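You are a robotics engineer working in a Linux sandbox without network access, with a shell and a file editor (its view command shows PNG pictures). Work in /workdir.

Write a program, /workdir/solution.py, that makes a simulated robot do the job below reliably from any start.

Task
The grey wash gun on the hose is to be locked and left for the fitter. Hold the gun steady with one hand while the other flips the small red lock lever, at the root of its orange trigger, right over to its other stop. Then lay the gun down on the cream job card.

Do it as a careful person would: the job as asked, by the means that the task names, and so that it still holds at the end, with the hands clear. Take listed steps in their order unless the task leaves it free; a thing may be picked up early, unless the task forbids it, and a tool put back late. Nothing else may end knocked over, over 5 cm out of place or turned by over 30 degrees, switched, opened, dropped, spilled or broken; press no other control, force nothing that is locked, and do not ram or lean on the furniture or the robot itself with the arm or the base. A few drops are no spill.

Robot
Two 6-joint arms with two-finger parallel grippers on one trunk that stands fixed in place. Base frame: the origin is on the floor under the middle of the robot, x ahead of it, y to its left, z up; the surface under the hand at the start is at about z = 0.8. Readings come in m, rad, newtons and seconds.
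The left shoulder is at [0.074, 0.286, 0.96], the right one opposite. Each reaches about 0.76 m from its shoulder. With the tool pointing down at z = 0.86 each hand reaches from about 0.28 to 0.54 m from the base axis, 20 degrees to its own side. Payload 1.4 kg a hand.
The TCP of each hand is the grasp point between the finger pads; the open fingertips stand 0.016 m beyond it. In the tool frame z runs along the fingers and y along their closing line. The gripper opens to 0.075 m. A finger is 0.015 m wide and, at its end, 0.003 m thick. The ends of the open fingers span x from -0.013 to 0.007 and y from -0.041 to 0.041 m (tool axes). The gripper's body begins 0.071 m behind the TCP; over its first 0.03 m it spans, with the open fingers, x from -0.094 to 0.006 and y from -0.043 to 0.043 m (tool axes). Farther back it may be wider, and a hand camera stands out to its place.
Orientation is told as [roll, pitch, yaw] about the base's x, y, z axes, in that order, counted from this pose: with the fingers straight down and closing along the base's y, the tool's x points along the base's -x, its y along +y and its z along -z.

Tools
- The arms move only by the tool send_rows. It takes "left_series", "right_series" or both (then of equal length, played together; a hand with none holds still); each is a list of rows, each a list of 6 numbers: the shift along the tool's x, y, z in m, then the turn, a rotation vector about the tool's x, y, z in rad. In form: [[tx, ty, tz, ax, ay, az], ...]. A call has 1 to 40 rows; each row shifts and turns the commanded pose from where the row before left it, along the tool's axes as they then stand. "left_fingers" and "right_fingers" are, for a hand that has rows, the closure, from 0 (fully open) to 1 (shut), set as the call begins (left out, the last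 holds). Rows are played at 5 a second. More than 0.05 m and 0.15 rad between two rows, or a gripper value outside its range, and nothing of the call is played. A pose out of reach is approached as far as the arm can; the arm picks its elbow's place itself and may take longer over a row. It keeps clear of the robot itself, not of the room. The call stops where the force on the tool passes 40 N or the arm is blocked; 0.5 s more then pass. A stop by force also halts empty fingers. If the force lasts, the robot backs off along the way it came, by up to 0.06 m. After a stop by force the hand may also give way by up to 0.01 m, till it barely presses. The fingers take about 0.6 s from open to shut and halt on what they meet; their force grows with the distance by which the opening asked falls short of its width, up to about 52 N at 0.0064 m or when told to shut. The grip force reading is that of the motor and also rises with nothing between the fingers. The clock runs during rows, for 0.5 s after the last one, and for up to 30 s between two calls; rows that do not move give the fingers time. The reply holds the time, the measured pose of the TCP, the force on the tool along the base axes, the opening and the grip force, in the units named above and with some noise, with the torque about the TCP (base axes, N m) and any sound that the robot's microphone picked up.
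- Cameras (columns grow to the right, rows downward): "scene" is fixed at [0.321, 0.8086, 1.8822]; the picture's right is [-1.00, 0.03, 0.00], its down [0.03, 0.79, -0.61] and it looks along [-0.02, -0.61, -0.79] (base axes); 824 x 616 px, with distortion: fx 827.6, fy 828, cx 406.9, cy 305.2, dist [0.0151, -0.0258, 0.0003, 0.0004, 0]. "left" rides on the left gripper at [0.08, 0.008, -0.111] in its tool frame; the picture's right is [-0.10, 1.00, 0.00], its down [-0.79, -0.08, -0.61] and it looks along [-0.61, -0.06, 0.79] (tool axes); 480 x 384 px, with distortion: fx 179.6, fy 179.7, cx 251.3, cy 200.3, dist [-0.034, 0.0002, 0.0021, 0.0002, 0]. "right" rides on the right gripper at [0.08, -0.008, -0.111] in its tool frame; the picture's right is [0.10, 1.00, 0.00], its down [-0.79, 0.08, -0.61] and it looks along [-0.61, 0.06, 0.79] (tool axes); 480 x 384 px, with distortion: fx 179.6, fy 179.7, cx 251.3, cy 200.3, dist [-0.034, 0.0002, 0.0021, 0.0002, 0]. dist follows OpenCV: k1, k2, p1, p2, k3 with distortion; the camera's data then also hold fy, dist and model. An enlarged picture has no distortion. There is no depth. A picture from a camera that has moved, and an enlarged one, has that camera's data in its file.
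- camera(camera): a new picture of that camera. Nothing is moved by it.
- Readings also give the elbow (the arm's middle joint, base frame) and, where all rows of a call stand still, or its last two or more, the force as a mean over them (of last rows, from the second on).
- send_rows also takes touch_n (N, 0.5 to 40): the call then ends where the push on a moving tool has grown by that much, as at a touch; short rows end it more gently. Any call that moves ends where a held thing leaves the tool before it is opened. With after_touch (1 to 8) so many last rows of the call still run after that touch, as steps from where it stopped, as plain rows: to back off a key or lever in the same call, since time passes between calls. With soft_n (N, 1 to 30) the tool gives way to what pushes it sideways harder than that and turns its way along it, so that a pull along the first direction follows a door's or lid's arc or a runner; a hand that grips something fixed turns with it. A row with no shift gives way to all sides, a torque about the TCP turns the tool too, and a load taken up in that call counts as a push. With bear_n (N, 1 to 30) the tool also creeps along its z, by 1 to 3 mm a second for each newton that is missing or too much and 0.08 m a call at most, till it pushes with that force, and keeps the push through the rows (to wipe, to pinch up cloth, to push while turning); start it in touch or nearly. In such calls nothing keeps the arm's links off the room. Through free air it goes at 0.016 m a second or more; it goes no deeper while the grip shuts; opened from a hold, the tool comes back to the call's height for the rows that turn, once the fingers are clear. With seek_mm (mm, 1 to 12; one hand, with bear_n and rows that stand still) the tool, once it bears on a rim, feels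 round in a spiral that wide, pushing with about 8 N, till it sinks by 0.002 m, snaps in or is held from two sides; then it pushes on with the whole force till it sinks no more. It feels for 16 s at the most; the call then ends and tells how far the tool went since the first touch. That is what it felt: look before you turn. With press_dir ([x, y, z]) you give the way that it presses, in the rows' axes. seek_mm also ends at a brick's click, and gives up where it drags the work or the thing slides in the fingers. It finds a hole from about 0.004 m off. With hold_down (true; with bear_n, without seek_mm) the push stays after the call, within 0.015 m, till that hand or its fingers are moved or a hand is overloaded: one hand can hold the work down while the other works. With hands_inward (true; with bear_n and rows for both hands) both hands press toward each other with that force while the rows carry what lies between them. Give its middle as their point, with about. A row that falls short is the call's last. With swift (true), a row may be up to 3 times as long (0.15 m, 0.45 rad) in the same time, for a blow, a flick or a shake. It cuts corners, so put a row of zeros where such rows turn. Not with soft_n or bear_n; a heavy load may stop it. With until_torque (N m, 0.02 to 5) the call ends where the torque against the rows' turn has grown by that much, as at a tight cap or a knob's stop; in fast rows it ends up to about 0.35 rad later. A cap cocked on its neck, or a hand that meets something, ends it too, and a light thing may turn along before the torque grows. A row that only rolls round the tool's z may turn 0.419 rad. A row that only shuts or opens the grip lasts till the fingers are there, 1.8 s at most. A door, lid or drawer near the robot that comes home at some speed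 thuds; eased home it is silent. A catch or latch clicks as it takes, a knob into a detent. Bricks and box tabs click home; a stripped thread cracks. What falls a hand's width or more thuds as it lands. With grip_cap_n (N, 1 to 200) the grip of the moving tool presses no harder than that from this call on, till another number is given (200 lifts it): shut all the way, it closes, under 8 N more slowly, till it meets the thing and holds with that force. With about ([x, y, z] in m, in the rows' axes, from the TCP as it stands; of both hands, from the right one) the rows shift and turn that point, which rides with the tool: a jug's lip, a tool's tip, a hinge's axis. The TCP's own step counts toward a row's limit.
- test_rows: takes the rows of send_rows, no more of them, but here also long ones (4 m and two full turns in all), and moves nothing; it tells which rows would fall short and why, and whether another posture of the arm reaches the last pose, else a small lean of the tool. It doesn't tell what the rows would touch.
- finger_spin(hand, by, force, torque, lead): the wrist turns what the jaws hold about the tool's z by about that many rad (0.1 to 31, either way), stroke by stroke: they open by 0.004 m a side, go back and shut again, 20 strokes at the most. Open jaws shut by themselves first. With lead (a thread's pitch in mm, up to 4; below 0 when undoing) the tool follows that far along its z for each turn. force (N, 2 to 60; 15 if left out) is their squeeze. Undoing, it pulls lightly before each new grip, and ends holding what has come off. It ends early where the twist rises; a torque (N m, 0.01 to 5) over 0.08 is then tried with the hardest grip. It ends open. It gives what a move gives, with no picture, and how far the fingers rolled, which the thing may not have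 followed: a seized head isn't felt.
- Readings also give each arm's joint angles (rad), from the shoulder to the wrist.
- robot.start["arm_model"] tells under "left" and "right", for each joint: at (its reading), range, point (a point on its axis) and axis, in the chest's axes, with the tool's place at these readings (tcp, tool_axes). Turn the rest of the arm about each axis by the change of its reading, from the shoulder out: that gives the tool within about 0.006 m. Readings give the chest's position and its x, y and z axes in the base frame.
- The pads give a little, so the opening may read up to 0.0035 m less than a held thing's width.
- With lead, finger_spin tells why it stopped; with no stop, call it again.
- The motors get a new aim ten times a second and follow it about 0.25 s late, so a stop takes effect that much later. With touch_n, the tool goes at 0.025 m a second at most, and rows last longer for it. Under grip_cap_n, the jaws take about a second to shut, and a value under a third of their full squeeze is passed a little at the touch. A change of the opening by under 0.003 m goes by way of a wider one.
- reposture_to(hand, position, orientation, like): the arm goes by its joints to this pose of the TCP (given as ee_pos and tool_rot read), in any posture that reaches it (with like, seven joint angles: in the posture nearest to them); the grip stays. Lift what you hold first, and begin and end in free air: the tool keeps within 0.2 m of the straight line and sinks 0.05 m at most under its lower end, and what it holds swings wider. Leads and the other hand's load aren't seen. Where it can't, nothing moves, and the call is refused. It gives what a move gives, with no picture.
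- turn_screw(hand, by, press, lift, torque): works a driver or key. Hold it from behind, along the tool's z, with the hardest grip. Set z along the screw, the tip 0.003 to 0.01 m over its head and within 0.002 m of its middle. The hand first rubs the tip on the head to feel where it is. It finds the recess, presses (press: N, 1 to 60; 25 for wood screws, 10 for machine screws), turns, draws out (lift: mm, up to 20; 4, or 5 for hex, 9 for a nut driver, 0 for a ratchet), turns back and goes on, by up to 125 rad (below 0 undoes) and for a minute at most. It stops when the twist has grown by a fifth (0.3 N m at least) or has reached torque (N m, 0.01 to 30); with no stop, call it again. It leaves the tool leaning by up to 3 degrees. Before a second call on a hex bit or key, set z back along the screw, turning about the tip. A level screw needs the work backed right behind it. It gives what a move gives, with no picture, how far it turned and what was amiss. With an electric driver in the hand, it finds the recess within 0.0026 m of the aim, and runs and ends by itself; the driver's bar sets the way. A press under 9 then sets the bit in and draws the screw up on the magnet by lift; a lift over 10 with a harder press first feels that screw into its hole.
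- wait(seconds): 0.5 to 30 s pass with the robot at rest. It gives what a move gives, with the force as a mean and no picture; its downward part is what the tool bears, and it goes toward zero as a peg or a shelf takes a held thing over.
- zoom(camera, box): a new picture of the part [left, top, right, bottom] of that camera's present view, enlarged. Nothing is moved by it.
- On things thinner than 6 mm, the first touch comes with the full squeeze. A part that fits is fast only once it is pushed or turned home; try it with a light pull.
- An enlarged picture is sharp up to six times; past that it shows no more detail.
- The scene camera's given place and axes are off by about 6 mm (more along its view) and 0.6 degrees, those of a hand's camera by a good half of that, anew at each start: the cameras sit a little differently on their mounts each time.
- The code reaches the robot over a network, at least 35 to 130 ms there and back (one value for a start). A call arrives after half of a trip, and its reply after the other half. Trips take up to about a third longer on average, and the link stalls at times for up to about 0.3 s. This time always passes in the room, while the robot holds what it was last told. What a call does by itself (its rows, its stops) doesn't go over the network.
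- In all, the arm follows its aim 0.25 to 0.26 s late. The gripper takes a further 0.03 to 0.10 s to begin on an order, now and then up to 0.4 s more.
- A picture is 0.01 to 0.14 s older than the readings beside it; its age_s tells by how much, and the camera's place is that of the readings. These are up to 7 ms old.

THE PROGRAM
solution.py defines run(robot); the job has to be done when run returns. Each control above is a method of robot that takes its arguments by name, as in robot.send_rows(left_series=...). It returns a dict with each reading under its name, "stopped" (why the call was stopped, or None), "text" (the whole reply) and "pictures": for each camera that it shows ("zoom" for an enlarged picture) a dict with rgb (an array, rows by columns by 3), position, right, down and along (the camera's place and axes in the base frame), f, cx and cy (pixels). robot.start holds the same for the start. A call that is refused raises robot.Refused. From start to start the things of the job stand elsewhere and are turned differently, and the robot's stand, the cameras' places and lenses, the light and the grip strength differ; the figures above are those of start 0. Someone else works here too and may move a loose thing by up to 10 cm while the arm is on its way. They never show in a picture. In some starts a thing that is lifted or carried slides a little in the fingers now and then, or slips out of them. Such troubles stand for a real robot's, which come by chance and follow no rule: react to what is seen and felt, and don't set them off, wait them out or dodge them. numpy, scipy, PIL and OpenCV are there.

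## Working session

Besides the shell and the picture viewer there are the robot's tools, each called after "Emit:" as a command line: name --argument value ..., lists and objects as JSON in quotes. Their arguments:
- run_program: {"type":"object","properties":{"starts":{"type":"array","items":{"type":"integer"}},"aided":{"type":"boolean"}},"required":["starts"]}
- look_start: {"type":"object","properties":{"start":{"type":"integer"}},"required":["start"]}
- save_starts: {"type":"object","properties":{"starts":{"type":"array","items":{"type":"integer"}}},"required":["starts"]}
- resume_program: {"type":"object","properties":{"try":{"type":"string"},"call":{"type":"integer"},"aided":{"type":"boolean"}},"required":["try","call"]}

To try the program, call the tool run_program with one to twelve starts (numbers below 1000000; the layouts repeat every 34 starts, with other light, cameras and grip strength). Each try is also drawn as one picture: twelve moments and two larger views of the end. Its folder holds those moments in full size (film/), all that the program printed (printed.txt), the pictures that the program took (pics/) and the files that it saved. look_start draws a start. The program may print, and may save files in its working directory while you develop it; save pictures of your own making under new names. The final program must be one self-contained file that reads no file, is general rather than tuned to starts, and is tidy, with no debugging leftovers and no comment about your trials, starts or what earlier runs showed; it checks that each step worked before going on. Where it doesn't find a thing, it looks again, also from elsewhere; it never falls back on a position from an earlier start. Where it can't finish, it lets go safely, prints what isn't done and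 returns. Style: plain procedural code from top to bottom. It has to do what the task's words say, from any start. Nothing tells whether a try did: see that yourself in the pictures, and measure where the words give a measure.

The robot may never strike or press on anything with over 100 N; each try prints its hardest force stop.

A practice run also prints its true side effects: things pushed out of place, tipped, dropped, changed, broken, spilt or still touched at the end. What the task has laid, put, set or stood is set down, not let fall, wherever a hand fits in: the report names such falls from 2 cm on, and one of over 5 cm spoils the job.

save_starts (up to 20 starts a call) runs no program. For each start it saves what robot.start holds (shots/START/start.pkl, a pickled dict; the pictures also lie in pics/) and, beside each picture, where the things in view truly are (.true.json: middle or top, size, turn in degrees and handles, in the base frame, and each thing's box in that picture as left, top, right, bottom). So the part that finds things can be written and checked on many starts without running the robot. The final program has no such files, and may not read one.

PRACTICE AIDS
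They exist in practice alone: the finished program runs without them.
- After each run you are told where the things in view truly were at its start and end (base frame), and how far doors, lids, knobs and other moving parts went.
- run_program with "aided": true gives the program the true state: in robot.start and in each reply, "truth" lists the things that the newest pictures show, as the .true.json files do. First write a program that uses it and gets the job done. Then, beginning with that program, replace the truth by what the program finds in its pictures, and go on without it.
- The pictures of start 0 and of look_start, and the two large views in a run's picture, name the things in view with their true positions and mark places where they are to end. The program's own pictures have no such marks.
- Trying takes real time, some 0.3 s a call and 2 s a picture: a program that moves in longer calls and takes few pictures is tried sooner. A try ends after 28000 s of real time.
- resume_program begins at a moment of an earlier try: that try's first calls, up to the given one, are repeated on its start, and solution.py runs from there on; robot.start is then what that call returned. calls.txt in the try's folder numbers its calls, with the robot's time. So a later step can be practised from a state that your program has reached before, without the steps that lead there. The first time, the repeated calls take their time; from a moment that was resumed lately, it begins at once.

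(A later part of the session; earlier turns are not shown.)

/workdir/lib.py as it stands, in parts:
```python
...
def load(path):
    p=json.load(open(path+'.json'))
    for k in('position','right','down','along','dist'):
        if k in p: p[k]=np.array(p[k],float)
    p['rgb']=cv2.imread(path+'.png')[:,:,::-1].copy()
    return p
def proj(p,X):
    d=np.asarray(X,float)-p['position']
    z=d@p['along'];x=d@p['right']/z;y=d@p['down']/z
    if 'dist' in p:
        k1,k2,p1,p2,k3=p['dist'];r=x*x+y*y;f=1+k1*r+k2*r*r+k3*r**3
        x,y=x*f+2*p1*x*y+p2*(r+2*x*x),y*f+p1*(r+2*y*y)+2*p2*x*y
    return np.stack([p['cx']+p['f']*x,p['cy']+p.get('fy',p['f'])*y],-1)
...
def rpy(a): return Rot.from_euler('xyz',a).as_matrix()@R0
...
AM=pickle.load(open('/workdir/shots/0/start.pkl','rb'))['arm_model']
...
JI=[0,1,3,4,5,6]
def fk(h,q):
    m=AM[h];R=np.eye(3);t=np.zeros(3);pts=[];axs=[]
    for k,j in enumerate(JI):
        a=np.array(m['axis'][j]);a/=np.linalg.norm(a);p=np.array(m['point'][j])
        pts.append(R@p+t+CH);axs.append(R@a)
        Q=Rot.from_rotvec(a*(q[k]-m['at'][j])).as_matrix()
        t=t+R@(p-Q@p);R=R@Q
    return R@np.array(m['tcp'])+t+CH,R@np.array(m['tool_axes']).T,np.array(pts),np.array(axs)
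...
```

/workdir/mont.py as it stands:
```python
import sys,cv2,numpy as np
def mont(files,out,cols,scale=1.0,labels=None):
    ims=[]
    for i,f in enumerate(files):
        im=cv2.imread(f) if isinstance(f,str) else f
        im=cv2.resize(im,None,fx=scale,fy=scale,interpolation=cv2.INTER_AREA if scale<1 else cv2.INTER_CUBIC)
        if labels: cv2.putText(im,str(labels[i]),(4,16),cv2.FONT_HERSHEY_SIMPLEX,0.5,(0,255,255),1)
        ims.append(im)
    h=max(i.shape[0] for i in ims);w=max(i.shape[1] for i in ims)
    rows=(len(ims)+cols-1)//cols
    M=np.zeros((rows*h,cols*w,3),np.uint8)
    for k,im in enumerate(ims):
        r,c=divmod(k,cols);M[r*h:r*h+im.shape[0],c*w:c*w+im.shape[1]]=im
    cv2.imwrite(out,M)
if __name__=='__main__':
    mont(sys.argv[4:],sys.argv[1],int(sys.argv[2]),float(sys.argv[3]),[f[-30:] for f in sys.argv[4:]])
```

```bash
            g=T['wash gun'];d=np.subtract(g['centre'],l['pivot']);o+=f" yaw {np.degrees(np.arctan2(d[1],d[0]))+8.5:.0f} foot {g['foot_top_z'][0]}"
    if 'job card' in T: o+=f" card {np.array(T['job card']['centre'][:2])*1000} {T['job card']['yaw']}"
    return o
class Spy:
    def __init__(s,r): s.r=r;s.start=r.start;s.Refused=r.Refused
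    def __getattr__(s,k):
        f=getattr(s.r,k)
        def g(**a):
            r=f(**a)
            if 'truth' in r and k in('zoom','camera'): D['last']=r
            if k=='send_rows':
                extra=[l for l in r['text'].split('\n') if not l.startswith(('left_','right_','chest','clock','left joints','right joints','stops so'))]
                if extra: print('   !!',extra)
            if k=='test_rows' and 'fall short' in r['text']: print('   unreachable',list(a)[0],r['text'][:200].replace('\n',' '))
            return r
        return g
_fit_shape=fit_shape
def fit_shape(picture,maps,shape,pose,prior,spread,screens=()):
    out=_fit_shape(picture,maps,shape,pose,prior,spread,screens);D['fit']=(picture,out,shape,screens)
    return out
_fit_gun=fit_gun
def fit_gun(name,guess,*a,**k):
    out=_fit_gun(name,guess,*a,**k);p,(x,m),shape,screens=D['fit'];D['n']+=1
    im=(255*(p['rgb'][:,:,::-1]/255.)**0.7).astype(np.uint8).copy()
    for o in outlines(p,shape(x),screens):
        for q in o['at']: cv2.circle(im,(int(round(q[0])),int(round(q[1]))),1,(0,255,0),-1)
    cv2.imwrite(f"fit{D['n']:02d}_{name}.jpg",im)
    import pickle
    pickle.dump(dict(p={k_:(cv2.imencode('.png',v)[1] if k_=='rgb' else v) for k_,v in p.items()},x=x,screens=screens,truth=D['last'].get('truth'),name=name,ok=out is not None,tip=None if name=='scene' else tip_on_gun(name,x),holding=list(state['holding'])),open(f"fit{D['n']:02d}.pkl",'wb'))
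    s=f"   look{D['n']} {name} {'' if out is not None else 'REJECTED'} {x[:3]*1000} {np.degrees(x[3:])} "+' '.join(f"{k_[:3]}{v.mean():.2f}/{len(v)}" for k_,v in m.items())
    if name!='scene':
        a,A=tip_on_gun(name,x);s+=f" tip {a*1000} att {Rotation.from_matrix(A@DOWN).as_euler('ZXY',degrees=True).round()}"
    print(s);print('        ',_truth())
    return out
_match_card=match_card
def match_card(picture,*a,**k):
    out=_match_card(picture,*a,**k);print(f"   card {out[0]:.2f}",None if out[1] is None else out[1]*1000,_truth())
    return out
_glide=glide
def glide(hand,tips,axes=None,step=0.01):
    ok=_glide(hand,tips,axes,step);m,M=read_pose(hand);r=state['reading'];p=np.atleast_2d(tips)[-1]
    print(f"{r['clock']:.1f} glide {hand} {p*1000} err {(m-p)*1000} F {r[hand+'_wrist_force']} w {r[hand+'_gripper_width']} {'' if ok else 'STOPPED'}")
    return ok
def _say(f):
    def g(*a,**k):
        print(f"{state['reading']['clock']:.1f} > {f.__name__}",*[x for x in a if isinstance(x,str)]);out=f(*a,**k)
        if f.__name__ in('take','push_lever','carry','line_up','lower_between') and (out is None or out is False): print('   FAILED',f.__name__)
        if f.__name__=='set_fingers': print('   width',opening(a[0]))
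        return out
    return g
for _n in('take','let_go','carry','push_lever','line_up','lower_between','go_to_rest','set_fingers','find_gun','find_card'): globals()[_n]=_say(globals()[_n])
def _keep(tag,p,**more):
    import pickle
    D['k']=D.get('k',0)+1
    pickle.dump(dict(p={k_:(cv2.imencode('.png',v)[1] if k_=='rgb' else v) for k_,v in p.items()},truth=D['last'].get('truth'),**more),open(f"keep{D['k']:02d}_{tag}.pkl",'wb'))
def explore(held,t0,card,shift=None):
    guess=held.copy()
    if shift is None: guess[:3]+=read_pose('left')[0]-t0
    else: guess[:2]+=shift
    g=fit_gun('left',guess)
    p=whole_view('left');_keep('left',p,held=held,gun=g,card=card,screens=finger_screens('left'),lift=read_pose('left')[0]-t0)
    p=whole_view('scene');_keep('scene',p,card=card)
def explore_end(gun,card):
    p=close_view('scene',gun_point(gun,GUN_CORNERS),0.1);_keep('end',p,gun=gun,card=card)
_run=run
def run(robot):
    _run(Spy(robot));print('end',state['reading']['clock'])
E
cat > mk.sh <<'E'
cat main.py dbg.py > solution.py; python3 -m py_compile solution.py
E
sh mk.sh; cat > fm.py <<'E'
import sys,glob,cv2,os
from mont import mont
d=sys.argv[1];sel=sys.argv[2] if len(sys.argv)>2 else ':'
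w=int(sys.argv[3]) if len(sys.argv)>3 else 400
fs=sorted(glob.glob(d+'/fit*.jpg'),key=lambda f:int(os.path.basename(f)[3:].split('_')[0]))
fs=eval(f'fs[{sel}]') if ':' in sel else [fs[int(i)-1] for i in sel.split(',')]
ims=[cv2.resize(cv2.imread(f),(w,int(w*.8)),interpolation=cv2.INTER_AREA) for f in fs]
mont(ims,'/workdir/v/m1.png',max(1,min(len(ims),1600//w)),1,[os.path.basename(f)[3:-4] for f in fs])
E
```

```text
(no output)
```

Emit:
run_program --starts '[18]' --aided true

```text
start 18: the program ran to its end; ended at 163 s after 201 calls; force stops 0; side effects: none; picture: runs/009_start18/film.png
truly, at the start (base frame, m): wash gun middle [0.459, -0.078, 0.811], turned -120.0 degrees; trigger lock middle [0.405, -0.078, 0.812], turned to 0.0 degrees (shut 0.0, open 30.0); job card middle [0.386, 0.2, 0.8], turned 134.0 degrees; wash gun trigger middle [0.436, -0.086, 0.812], turned to -0.0 degrees (shut 0.0, open 14.0); sponge middle [0.32, -0.44, 0.816]
truly, at the end (base frame, m): wash gun middle [0.402, -0.071, 0.811], turned -109.0 degrees; trigger lock middle [0.352, -0.077, 0.812], turned to 30.0 degrees (shut 0.0, open 30.0); job card middle [0.386, 0.2, 0.8], turned 134.0 degrees; sponge middle [0.32, -0.44, 0.816]; wash gun trigger middle [0.382, -0.083, 0.812], turned to -0.0 degrees (shut 0.0, open 14.0); spray bottle middle [0.35, -0.58, 0.935], turned -70.0 degrees
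truly, parts that move: trigger lock turns from 0 (shut) to 30 (open) degrees: 0 at the start, 0 to 30 on the way, 30 at the end; wash gun trigger turns from 0 (shut) to 14 (open) degrees: -0 at the start, -0 to -0 on the way, -0 at the end
9 glide left [384.9 -34.5 832.5] err [ 0.2  1.5 -6.9] F [2.5, -2.9, -1.5] w 0.057 
   look70 left  [343.7 -73.5 804.9] [ 1.1  2.6 11.8 30. ] lev0.34/26 tri0.90/29 tai0.91/41 bac0.87/23 sle0.81/69 tip [45.1 28.1 19.6] att [ -7.   1. -29.]
         T [343. -83. 812.] ax [0.0, 0.01] lock 30.0 trig -0.0 yaw 13 foot 0.798 card [386. 200.] 134.0
151.9 glide left [383.6 -35.8 833. ] err [ 2.8  4.1 -4. ] F [2.6, -2.4, -1.0] w 0.057 
   look71 left  [343.3 -73.5 804.9] [ 1.2  2.5 11.8 30. ] lev0.45/25 tri0.89/28 tai0.91/41 bac0.88/23 sle0.81/68 tip [47.  29.2 22.9] att [ -8.   1. -30.]
         T [343. -83. 812.] ax [0.0, 0.01] lock 30.0 trig -0.0 yaw 13 foot 0.798 card [386. 200.] 134.0
152.9 glide left [383.2 -36.1 833.2] err [-0.5  0.8  0.6] F [3.5, -3.4, -0.8] w 0.057 
   look72 left  [343.  -73.6 804.7] [ 1.4  2.7 11.9 30. ] lev0.37/26 tri0.89/28 tai0.91/41 bac0.88/24 sle0.81/68 tip [42.7 26.8 27.7] att [ -8.   0. -30.]
         T [343. -83. 812.] ax [0.0, 0.01] lock 30.0 trig -0.0 yaw 13 foot 0.798 card [386. 200.] 134.0
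152.9 > lower_between left
155.1 glide left [383.2 -36.2 816. ] err [ 2.7  1.1 -5.6] F [-1.7, 1.6, 2.1] w 0.0571 
   look73 left  [346.2 -72.5 804.6] [ 1.4  2.9 12.1 30. ] lev0.22/27 tri0.86/22 tai0.89/48 bac0.86/22 sle0.77/79 tip [43.5 24.9  4.8] att [ -7.  -0. -30.]
         T [343. -83. 812.] ax [0.0, 0.01] lock 30.0 trig -0.0 yaw 13 foot 0.798 card [386. 200.] 134.0
156.3 glide left [385.2 -34.5 815.7] err [ 0.9 -0.6 -4.9] F [1.5, -2.8, -0.6] w 0.0571 
   look74 left  [346.1 -72.6 805. ] [ 1.3  2.7 12.  30. ] lev0.27/28 tri0.88/24 tai0.88/49 bac0.86/23 sle0.76/81 tip [43.9 25.   4.6] att [ -8.  -0. -30.]
         T [343. -83. 812.] ax [0.0, 0.01] lock 30.0 trig -0.0 yaw 13 foot 0.798 card [386. 200.] 134.0
157.6 glide left [385.2 -34.6 816.2] err [ 2.8  2.8 -3.4] F [5.4, -8.2, -1.3] w 0.0571 
   look75 left  [346.7 -69.8 805. ] [ 1.4  2.7 12.  30. ] lev0.26/28 tri0.88/25 tai0.92/49 bac0.86/22 sle0.76/81 tip [45.2 25.3  6.6] att [ -8.   1. -31.]
         T [343. -80. 812.] ax [0.0, 0.01] lock 30.0 trig -0.0 yaw 12 foot 0.798 card [386. 200.] 134.0
   FAILED lower_between
   FAILED take
159.4 > go_to_rest left
162.5 > find_gun
   look76 scene  [342.5 -77.3 822.1] [-1.1  0.4 13.2 30. ] lev0.10/82 tri0.75/145 tai0.76/93 bac0.63/104 sle0.66/106
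         T [341. -75. 812.] ax [0.0, 0.01] lock 30.0 trig -0.0 yaw 12 foot 0.798 card [386. 200.] 134.0
Not done: the gun does not lie on the job card
162.5 > let_go right
162.5 > let_go left
end 162.5
```

```bash
cd /workdir && cut -c1-215 runs/009_start18/printed.txt | head -135
```

```text
0.0 > find_gun
   look1 scene  [400.3 -71.1 822.2] [-0.8  0.9  0.3 -0. ] lev0.79/89 tri0.88/160 tai0.66/103 bac0.66/118 sle0.58/112
         T [399. -69. 812.] ax [0.01, 0.01] lock 0.0 trig -0.0 yaw -0 foot 0.798 card [386. 200.] 134.0
0.0 > find_card
   card 0.87 [381.2 196.3] T [399. -69. 812.] ax [0.01, 0.01] lock 0.0 trig -0.0 yaw -0 foot 0.798 card [386. 200.] 134.0
0.0 > go_to_rest right
7.7 > find_gun
   look2 scene  [400.2 -71.1 822.2] [-0.8  0.9  0.3 -0. ] lev0.79/88 tri0.88/158 tai0.65/103 bac0.62/116 sle0.59/111
         T [399. -69. 812.] ax [0.01, 0.01] lock 0.0 trig -0.0 yaw -0 foot 0.798 card [386. 200.] 134.0
7.7 > take left
7.7 > line_up left
   look3 left  [395.7 -57.1 803. ] [ 1.2  2.5 -0.8 -0. ] lev0.83/23 tri0.95/55 tai0.44/78 bac0.55/104 sle0.74/45 tip [-14.   56.4  65.5] att [-99.   3. -35.]
         T [399. -69. 812.] ax [0.01, 0.01] lock 0.0 trig -0.0 yaw -0 foot 0.798 card [386. 200.] 134.0
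14.0 glide left [404.1   5.7 834.1] err [ 3.6 -2.3  1.4] F [-9.6, 3.6, 0.3] w 0.0378 
   look4 left  [397.7 -56.9 805.6] [ 0.8  2.1 -0.6 -0. ] lev1.00/6 tri1.00/26 tai0.50/72 bac0.47/90 sle0.70/33 tip [ 4.8 63.7 27. ] att [-100.    0.  -35.]
         T [399. -69. 812.] ax [0.01, 0.01] lock 0.0 trig -0.0 yaw -0 foot 0.798 card [386. 200.] 134.0
15.0 glide left [403.9   6.8 835.5] err [-1.8  1.5 -3.8] F [6.6, -3.8, -1.3] w 0.0378 
   look5 left  [396.7 -56.7 805.5] [ 0.8  2.2 -0.5 -0. ] lev1.00/1 tri1.00/26 tai0.42/71 bac0.42/90 sle0.62/33 tip [ 0.4 68.3 23.1] att [-100.   -0.  -35.]
         T [399. -69. 812.] ax [0.01, 0.01] lock 0.0 trig -0.0 yaw -0 foot 0.798 card [386. 200.] 134.0
17.8 glide left [402.7   0.1 802.6] err [2.7 1.9 0. ] F [-4.9, 3.9, 0.0] w 0.0378 
17.8 > set_fingers left
   width 0.0173
22.5 glide left [346.2 -25.6 802.5] err [ 7.6  2.9 -1. ] F [1.5, 1.3, 0.0] w 0.0173 
23.5 glide left [346.2 -25.6 802.5] err [ 3.4 -0.8 -0.2] F [5.1, -2.3, -1.8] w 0.0169 
23.5 > push_lever
23.5 > line_up right
   look6 right  [ 354.5 -114.2  802. ] [-3.2  4.7  8.7 -0. ] lev0.90/28 tri0.89/50 tai0.48/33 bac0.36/36 sle0.87/16 tip [-19.6 -10.1  67.2] att [-95.  20.  21.]
         T [ 355. -105.  812.] ax [0.01, 0.0] lock 0.0 trig -0.0 yaw 11 foot 0.798 card [386. 200.] 134.0
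27.4 glide right [ 364.  -136.9  830.5] err [1.9 1.8 1.7] F [-6.3, 0.3, -0.6] w 0.0001 
   look7 right  [ 359.6 -112.3  808.6] [-1.8  5.3  7.9 -0. ] lev0.82/41 tri0.88/60 tai0.79/43 bac0.84/42 sle0.96/49 tip [  4.7 -27.5  23.9] att [-84.  15.  16.]
         T [ 355. -105.  812.] ax [0.01, 0.0] lock 0.0 trig -0.0 yaw 12 foot 0.798 card [386. 200.] 134.0
28.4 glide right [ 364.7 -138.8  835.3] err [ 0.5  0.9 -0.2] F [3.7, 1.7, -0.9] w 0.0001 
   look8 right  [ 359.7 -111.9  808.9] [-1.5  5.8  8.1 -0. ] lev0.83/41 tri0.88/57 tai0.80/40 bac0.86/41 sle0.95/48 tip [  2.8 -30.4  26.3] att [-85.  16.  18.]
         T [ 355. -105.  812.] ax [0.01, 0.0] lock 0.0 trig -0.0 yaw 12 foot 0.798 card [386. 200.] 134.0
28.4 > lower_between right
30.1 glide right [ 365.4 -138.5  818.8] err [-0.4 -0.  -0.2] F [-0.4, 0.2, 2.1] w 0.0001 
   look9 right  [ 361.2 -112.   808.6] [-0.7  6.3  8.4 -0. ] lev0.84/44 tri0.90/62 tai0.84/46 bac0.84/45 sle0.96/52 tip [  2.6 -30.4  10.5] att [-85.  16.  17.]
         T [ 355. -105.  812.] ax [0.01, 0.0] lock 0.0 trig -0.0 yaw 12 foot 0.798 card [386. 200.] 134.0
31.7 glide right [ 365.5 -139.   802.1] err [-1.1 -0.3 -1.8] F [-0.4, 0.5, 2.3] w 0.0001 
   look10 right  [ 363.1 -111.8  808.5] [-0.6  6.3  8.6 -0. ] lev0.86/43 tri0.89/61 tai0.89/46 bac0.86/42 sle0.85/52 tip [  1.8 -31.1  -8. ] att [-85.  15.  17.]
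         T [ 355. -105.  812.] ax [0.01, 0.0] lock 0.0 trig -0.0 yaw 12 foot 0.798 card [386. 200.] 134.0
33.5 glide right [ 370.7 -132.8  802.3] err [-2.6  1.2 -0.7] F [-3.5, -0.7, 0.1] w 0.0001 
   look11 right  [ 361.9 -110.6  809.3] [-0.9  6.4  8.9  1.9] lev0.83/44 tri0.88/62 tai0.82/46 bac0.86/44 sle0.92/53 tip [  7.4 -25.4  -7.1] att [-86.  15.  19.]
         T [ 354. -105.  812.] ax [0.01, 0.0] lock 2.5 trig -0.0 yaw 12 foot 0.798 card [386. 200.] 134.0
34.9 glide right [ 373.4 -126.3  802.6] err [-2.3 -1.9 -1.5] F [-3.5, -2.3, 0.7] w 0.0001 
   look12 right  [ 361.8 -110.6  809.5] [-0.7  6.6  9.  14.9] lev0.68/41 tri0.91/54 tai0.81/46 bac0.85/45 sle0.93/53 tip [ 11.2 -22.5  -7.1] att [-85.  14.  17.]
         T [ 354. -105.  812.] ax [0.01, 0.0] lock 18.1 trig -0.0 yaw 12 foot 0.798 card [386. 200.] 134.0
   !! ['stopped in row 3 (left hand): the held thing left the tool; the commanded pose is now the measured one']
36.4 glide right [ 375.  -122.   802.3] err [-2.8 -6.4 -4.2] F [1.2, -0.4, -1.3] w 0.0001 STOPPED
38.7 glide right [ 367.  -137.4  835.2] err [0.5 1.5 2.9] F [0.9, 0.3, -1.7] w 0.0001 
   look13 right  [ 358.  -114.3  809.6] [-1.7  6.2 11.4 26.1] lev0.68/42 tri0.85/61 tai0.77/43 bac0.86/46 sle0.99/53 tip [  5.4 -27.   28.9] att [-87.  15.  19.]
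         T [ 354. -108.  812.] ax [0.0, 0.01] lock 30.0 trig -0.0 yaw 14 foot 0.798 card [386. 200.] 134.0
38.7 > go_to_rest right
42.3 > let_go left
43.3 glide left [346.6 -18.2 807.3] err [ 0.2  3.5 -6.2] F [2.7, -2.8, -2.5] w 0.0 
   look14 scene REJECTED [ 353.1 -106.7  814.4] [ 0.8  0.4  5.  30. ] lev0.01/87 tri0.21/154 tai0.01/101 bac0.45/113 sle0.19/109
         T [ 354. -108.  812.] ax [0.0, 0.01] lock 30.0 trig -0.0 yaw 14 foot 0.798 card [386. 200.] 134.0
   look15 scene  [ 354.8 -109.9  822.1] [-1.   0.7 14.8 30. ] lev0.14/83 tri0.76/147 tai0.74/93 bac0.66/104 sle0.67/106
         T [ 354. -108.  812.] ax [0.0, 0.01] lock 30.0 trig -0.0 yaw 14 foot 0.798 card [386. 200.] 134.0
45.0 > take left
45.0 > line_up left
   look16 left  [353.7 -96.1 805.1] [ 1.3  2.5 13.2 30. ] lev0.38/30 tri0.85/35 tai0.89/40 bac0.88/26 sle0.87/65 tip [33.9 16.2 62.7] att [ -6.  -0. -33.]
         T [ 354. -108.  812.] ax [0.0, 0.01] lock 30.0 trig -0.0 yaw 14 foot 0.798 card [386. 200.] 134.0
52.5 glide left [394.2 -58.5 833.5] err [ 3.8  5.4 -6.5] F [-5.9, 5.8, 0.1] w 0.0568 
   look17 left  [356.1 -96.6 803.2] [ 1.4  2.7 13.5 30. ] lev0.42/25 tri0.89/27 tai0.93/40 bac0.87/21 sle0.81/67 tip [47.1 29.7 22.3] att [ -7.   1. -30.]
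         T [ 354. -108.  812.] ax [0.0, 0.01] lock 30.0 trig -0.0 yaw 14 foot 0.798 card [386. 200.] 134.0
53.5 glide left [394.9 -58.  831.6] err [-0.   2.1 -5.4] F [-1.5, 1.0, -2.3] w 0.0568 
   look18 left  [355.8 -97.8 805. ] [ 1.3  2.5 13.4 30. ] lev0.34/26 tri0.90/29 tai0.90/42 bac0.87/23 sle0.82/68 tip [44.1 28.8 19.8] att [ -8.   1. -29.]
         T [ 354. -108.  812.] ax [0.0, 0.01] lock 30.0 trig -0.0 yaw 14 foot 0.798 card [386. 200.] 134.0
54.7 glide left [394.6 -59.2 833.5] err [ 4.5  4.7 -5.1] F [-0.4, 0.4, -0.9] w 0.0568 
   look19 left  [354.6 -98.5 804.9] [ 1.2  2.5 13.3 30. ] lev0.36/25 tri0.89/28 tai0.93/41 bac0.87/23 sle0.81/71 tip [49.8 29.7 22.1] att [ -7.   1. -31.]
         T [ 354. -108.  812.] ax [0.0, 0.01] lock 30.0 trig -0.0 yaw 14 foot 0.798 card [386. 200.] 134.0
55.8 glide left [393.4 -60.  833.3] err [0.5 3.9 0.5] F [1.9, -2.9, -1.5] w 0.0568 
   look20 left  [354.1 -98.1 805.2] [ 1.3  2.5 13.2 30. ] lev0.37/27 tri0.90/29 tai0.91/41 bac0.88/24 sle0.84/68 tip [44.5 29.1 27. ] att [ -8.   1. -30.]
         T [ 354. -108.  812.] ax [0.0, 0.01] lock 30.0 trig -0.0 yaw 14 foot 0.798 card [386. 200.] 134.0
56.8 glide left [393.3 -59.8 833.7] err [ 0.8 -1.1  2.4] F [5.0, -7.1, -0.4] w 0.0568 
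   look21 left  [355.1 -99.4 805.6] [ 1.1  2.5 13.3 30. ] lev0.36/27 tri0.90/29 tai0.91/41 bac0.88/25 sle0.82/68 tip [42.7 25.8 29.2] att [ -8.   0. -30.]
         T [ 354. -108.  812.] ax [0.0, 0.01] lock 30.0 trig -0.0 yaw 14 foot 0.798 card [386. 200.] 134.0
56.8 > lower_between left
59.0 glide left [394.3 -60.9 816.9] err [ 0.3  0.9 -6.5] F [-0.1, -0.6, 1.6] w 0.0568 
   look22 left  [357.6 -97.7 805. ] [ 1.3  2.9 13.5 30. ] lev0.22/27 tri0.83/18 tai0.89/48 bac0.86/22 sle0.77/78 tip [41.8 24.6  4.2] att [ -8.   0. -30.]
         T [ 354. -108.  812.] ax [0.0, 0.01] lock 30.0 trig -0.0 yaw 14 foot 0.798 card [386. 200.] 134.0
60.4 glide left [395.6 -58.6 816.2] err [ 1.9  0.8 -1.8] F [-0.8, -0.1, -0.8] w 0.0568 
   look23 left  [357.3 -97.  805.2] [ 1.2  2.7 13.2 30. ] lev0.30/29 tri0.90/29 tai0.88/49 bac0.87/24 sle0.78/81 tip [44.8 25.8  8. ] att [ -7.   0. -30.]
         T [ 354. -107.  812.] ax [0.0, 0.01] lock 30.0 trig -0.0 yaw 14 foot 0.798 card [386. 200.] 134.0
62.1 glide left [395.8 -58.3 800.3] err [ 6.8  0.5 -0.3] F [-1.6, 0.6, 3.2] w 0.0568 
   look24 left  [357.4 -97.4 804.6] [ 1.5  2.9 13.3 29.9] lev0.09/23 tri0.75/16 tai0.89/49 bac0.91/19 sle0.72/82 tip [50.5 24.4 -5.6] att [ -8.  -0. -31.]
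         T [ 354. -107.  812.] ax [0.0, 0.01] lock 30.0 trig -0.0 yaw 14 foot 0.798 card [386. 200.] 134.0
63.3 glide left [395.  -58.2 799.6] err [ 6.1 -0.5  0.6] F [-0.5, 2.3, 1.5] w 0.0568 
   look25 left  [355.5 -98.6 804.6] [ 1.5  3.  13.  29.9] lev0.08/25 tri0.89/19 tai0.89/50 bac0.92/19 sle0.71/83 tip [50.9 24.9 -5.3] att [ -7.  -0. -31.]
         T [ 354. -107.  812.] ax [0.0, 0.01] lock 30.0 trig -0.0 yaw 14 foot 0.798 card [386. 200.] 134.0
64.5 glide left [393.2 -59.7 799.5] err [4.7 1.2 0.7] F [1.6, 0.8, 1.2] w 0.0571 
   look26 left  [353.9 -97.4 805.2] [ 1.5  2.9 12.7 29.9] lev0.20/26 tri0.87/15 tai0.88/50 bac0.91/19 sle0.72/84 tip [48.9 24.6 -6. ] att [ -7.   0. -31.]
         T [ 353. -106.  812.] ax [0.0, 0.01] lock 30.0 trig -0.0 yaw 14 foot 0.798 card [386. 200.] 134.0
   FAILED lower_between
   FAILED take
66.6 > go_to_rest left
70.1 > find_gun
   look27 scene  [348.9 -99.8 822.2] [-1.   0.7 14.  30. ] lev0.11/83 tri0.75/146 tai0.75/93 bac0.61/104 sle0.65/106
         T [348. -98. 812.] ax [0.0, 0.01] lock 30.0 trig -0.0 yaw 14 foot 0.798 card [386. 200.] 134.0
   look28 scene  [349.  -99.8 822.3] [-1.   0.6 14.1 30. ] lev0.12/83 tri0.75/147 tai0.75/94 bac0.61/104 sle0.65/106
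         T [348. -98. 812.] ax [0.0, 0.01] lock 30.0 trig -0.0 yaw 14 foot 0.798 card [386. 200.] 134.0
70.1 > take left
70.1 > line_up left
   look29 left  [347.6 -86.2 804.5] [ 1.2  2.6 12.5 30. ] lev0.38/30 tri0.84/35 tai0.92/40 bac0.88/26 sle0.87/65 tip [34.  17.9 61.7] att [ -5.  -0. -33.]
         T [348. -98. 812.] ax [0.0, 0.01] lock 30.0 trig -0.0 yaw 14 foot 0.798 card [386. 200.] 134.0
76.1 glide left [388.6 -49.  833. ] err [ 2.6  5.9 -7.7] F [-0.4, -0.9, 1.5] w 0.0569 
   look30 left  [350.1 -87.  804.7] [ 1.3  2.6 12.8 30. ] lev0.31/25 tri0.88/26 tai0.90/41 bac0.88/22 sle0.80/67 tip [46.1 30.8 19.1] att [ -8.   2. -30.]
         T [348. -98. 812.] ax [0.0, 0.01] lock 30.0 trig -0.0 yaw 14 foot 0.798 card [386. 200.] 134.0
77.2 glide left [389.3 -48.8 833.2] err [ 0.   2.4 -9. ] F [1.4, -3.0, -0.8] w 0.0569 
   look31 left  [349.8 -87.7 804.9] [ 1.3  2.5 12.8 30. ] lev0.46/26 tri0.89/27 tai0.91/43 bac0.87/22 sle0.80/69 tip [44.  28.7 17.8] att [ -8.   1. -30.]
         T [348. -98. 812.] ax [0.0, 0.01] lock 30.0 trig -0.0 yaw 14 foot 0.798 card [386. 200.] 134.0
78.5 glide left [389.  -49.5 833.4] err [0.4 0.2 0.8] F [-3.2, 4.1, -1.8] w 0.0569 
   look32 left  [349.3 -87.2 804.9] [ 1.3  2.7 12.8 30. ] lev0.35/27 tri0.90/29 tai0.90/41 bac0.88/25 sle0.82/68 tip [43.4 25.4 28.1] att [ -8.  -0. -30.]
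         T [348. -98. 812.] ax [0.0, 0.01] lock 30.0 trig -0.0 yaw 14 foot 0.798 card [386. 200.] 134.0
78.5 > lower_between left
80.7 glide left [388.9 -49.1 816.1] err [2.8 2.7 4.7] F [-0.4, -0.5, 6.0] w 0.0568 
   look33 left  [350.3 -87.4 804.3] [ 1.7  2.7 12.6 30. ] lev0.37/29 tri0.90/31 tai0.90/49 bac0.87/24 sle0.77/82 tip [45.9 28.1 15. ] att [ -8.   0. -31.]
         T [348. -98. 812.] ax [0.01, 0.01] lock 30.0 trig -0.0 yaw 14 foot 0.798 card [386. 200.] 134.0
81.9 glide left [389.4 -49.3 815.8] err [ 4.9  0.4 -2.5] F [-1.9, -0.7, 1.1] w 0.057 
   look34 left  [351.1 -88.5 805.2] [ 1.1  2.6 12.6 30. ] lev0.35/29 tri0.89/28 tai0.92/49 bac0.87/23 sle0.75/81 tip [47.6 25.9  7. ] att [ -8.   1. -31.]
         T [348. -98. 812.] ax [0.0, 0.01] lock 30.0 trig -0.0 yaw 14 foot 0.798 card [386. 200.] 134.0
83.1 glide left [389.8 -50.1 816.3] err [ 1.3 -1.4 -6. ] F [4.7, -5.2, -0.3] w 0.057 
   look35 left  [349.4 -89.  805.5] [ 1.2  2.8 12.4 30. ] lev0.21/28 tri0.86/22 tai0.90/49 bac0.86/22 sle0.74/82 tip [45.7 24.3  3.8] att [ -8.   0. -30.]
         T [348. -98. 812.] ax [0.0, 0.01] lock 30.0 trig -0.0 yaw 14 foot 0.798 card [386. 200.] 134.0
   FAILED lower_between
   FAILED take
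85.0 > go_to_rest left
88.3 > find_gun
   look36 scene  [348.5 -98.5 822.2] [-0.9  0.7 13.8 30. ] lev0.13/81 tri0.75/145 tai0.76/92 bac0.63/103 sle0.66/106
         T [347. -97. 812.] ax [0.0, 0.01] lock 30.0 trig -0.0 yaw 14 foot 0.798 card [386. 200.] 134.0
   look37 scene  [348.5 -98.5 822.2] [-0.9  0.6 13.8 30. ] lev0.10/83 tri0.76/147 tai0.75/94 bac0.62/105 sle0.64/106
         T [347. -97. 812.] ax [0.0, 0.01] lock 30.0 trig -0.0 yaw 14 foot 0.798 card [386. 200.] 134.0
88.3 > take left
88.3 > line_up left
```

```bash
cd /workdir && python3 fm.py runs/009_start18 1:25 320
```

```text
(no output)
```

View /workdir/v/m1.png

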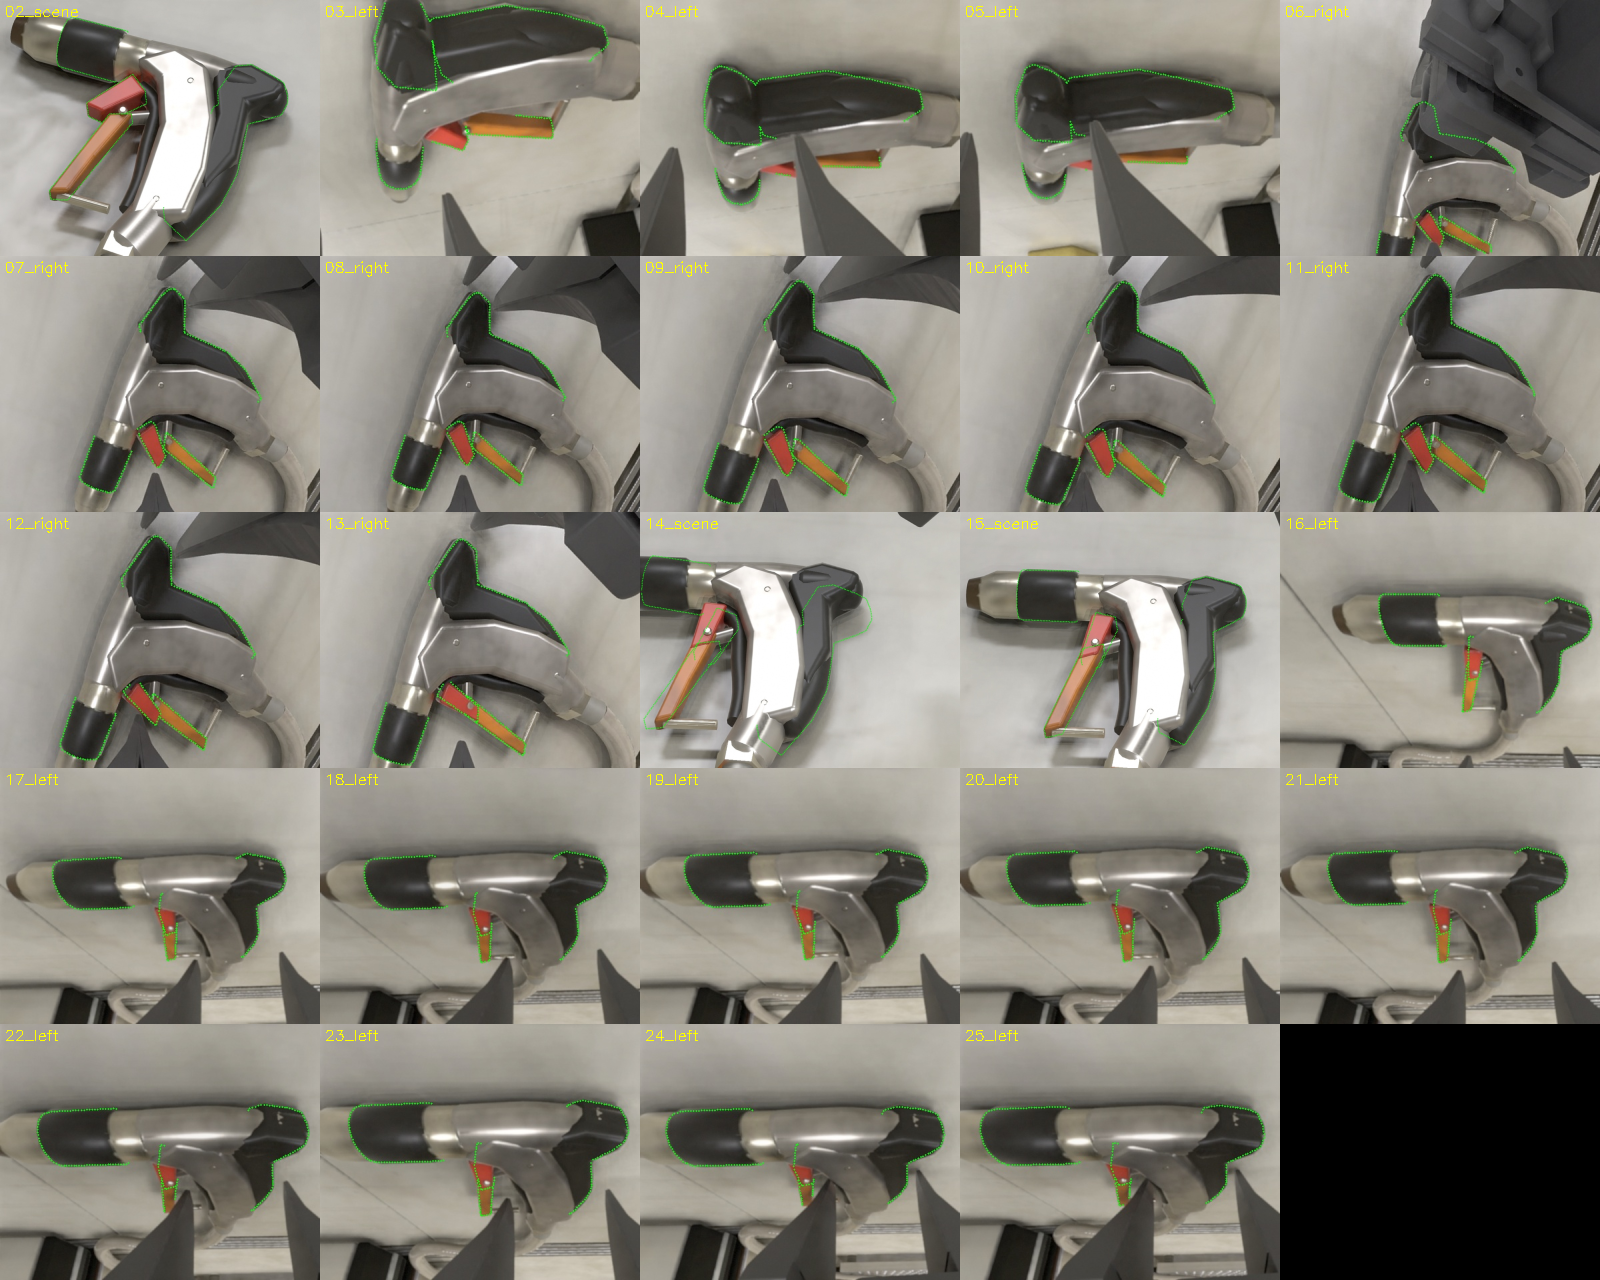

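```bash
cd /workdir && cat > t.py <<'E'
from lib import *
from mont import mont
np.set_printoptions(precision=3,suppress=True,linewidth=170)
q=np.array(AM['right']['at'])[JI]
p,R,pts,axs=fk('right',q)
print((pts-p)@R*1000);print(axs@R)
ims=[]
for s,h in((22,'right'),(33,'left'),(17,'left'),(14,'left')):
    r=pickle.load(open(f'shots/{s}/start.pkl','rb'));pic=load(f'shots/{s}/pics/000_scene')
    t=np.array(r[h+'_ee_pos']);R=rpy(r[h+'_tool_rot'])
    im=pic['rgb'][:,:,::-1];im=(255*(im/255.)**0.55).astype(np.uint8)
    c=proj(pic,t+R@[-0.01,0,-0.11]);k=3.5
    M=np.array([[k,0,400-k*c[0]],[0,k,400-k*c[1]]]);im=cv2.warpAffine(im,M,(800,800),flags=cv2.INTER_CUBIC)
    def box(lo,hi,col):
        V=np.array([[x,y,z] for x in(lo[0],hi[0]) for y in(lo[1],hi[1]) for z in(lo[2],hi[2])])/1000
        uv=(proj(pic,t+V@R.T)-c)*k+400
        for i in range(8):
            for b in(1,2,4):
                if not i&b: cv2.line(im,tuple(uv[i].astype(int)),tuple(uv[i|b].astype(int)),col,1)
    box((-94,-43,-101),(6,43,-71),(0,255,0));box((70,-2,-121),(90,18,-101),(0,0,255));box((-75,-31,-230),(-13,31,-101),(255,0,0))
    ims.append(im)
mont(ims,'v/m1.png',2,0.9)
E
python3 t.py
```

```text
[[ 281.316  -99.276   60.287]
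 [ 262.006  -93.51    19.466]
 [ 196.874  -74.711 -235.671]
 [ -44.074   -0.267 -240.275]
 [ -81.77    11.756 -166.318]
 [ -43.995    0.049 -130.972]]
[[-0.005 -0.004 -1.   ]
 [ 0.295  0.955 -0.005]
 [ 0.295  0.955 -0.005]
 [ 0.295  0.955 -0.005]
 [ 0.955 -0.295  0.   ]
 [-0.     0.     1.   ]]
```

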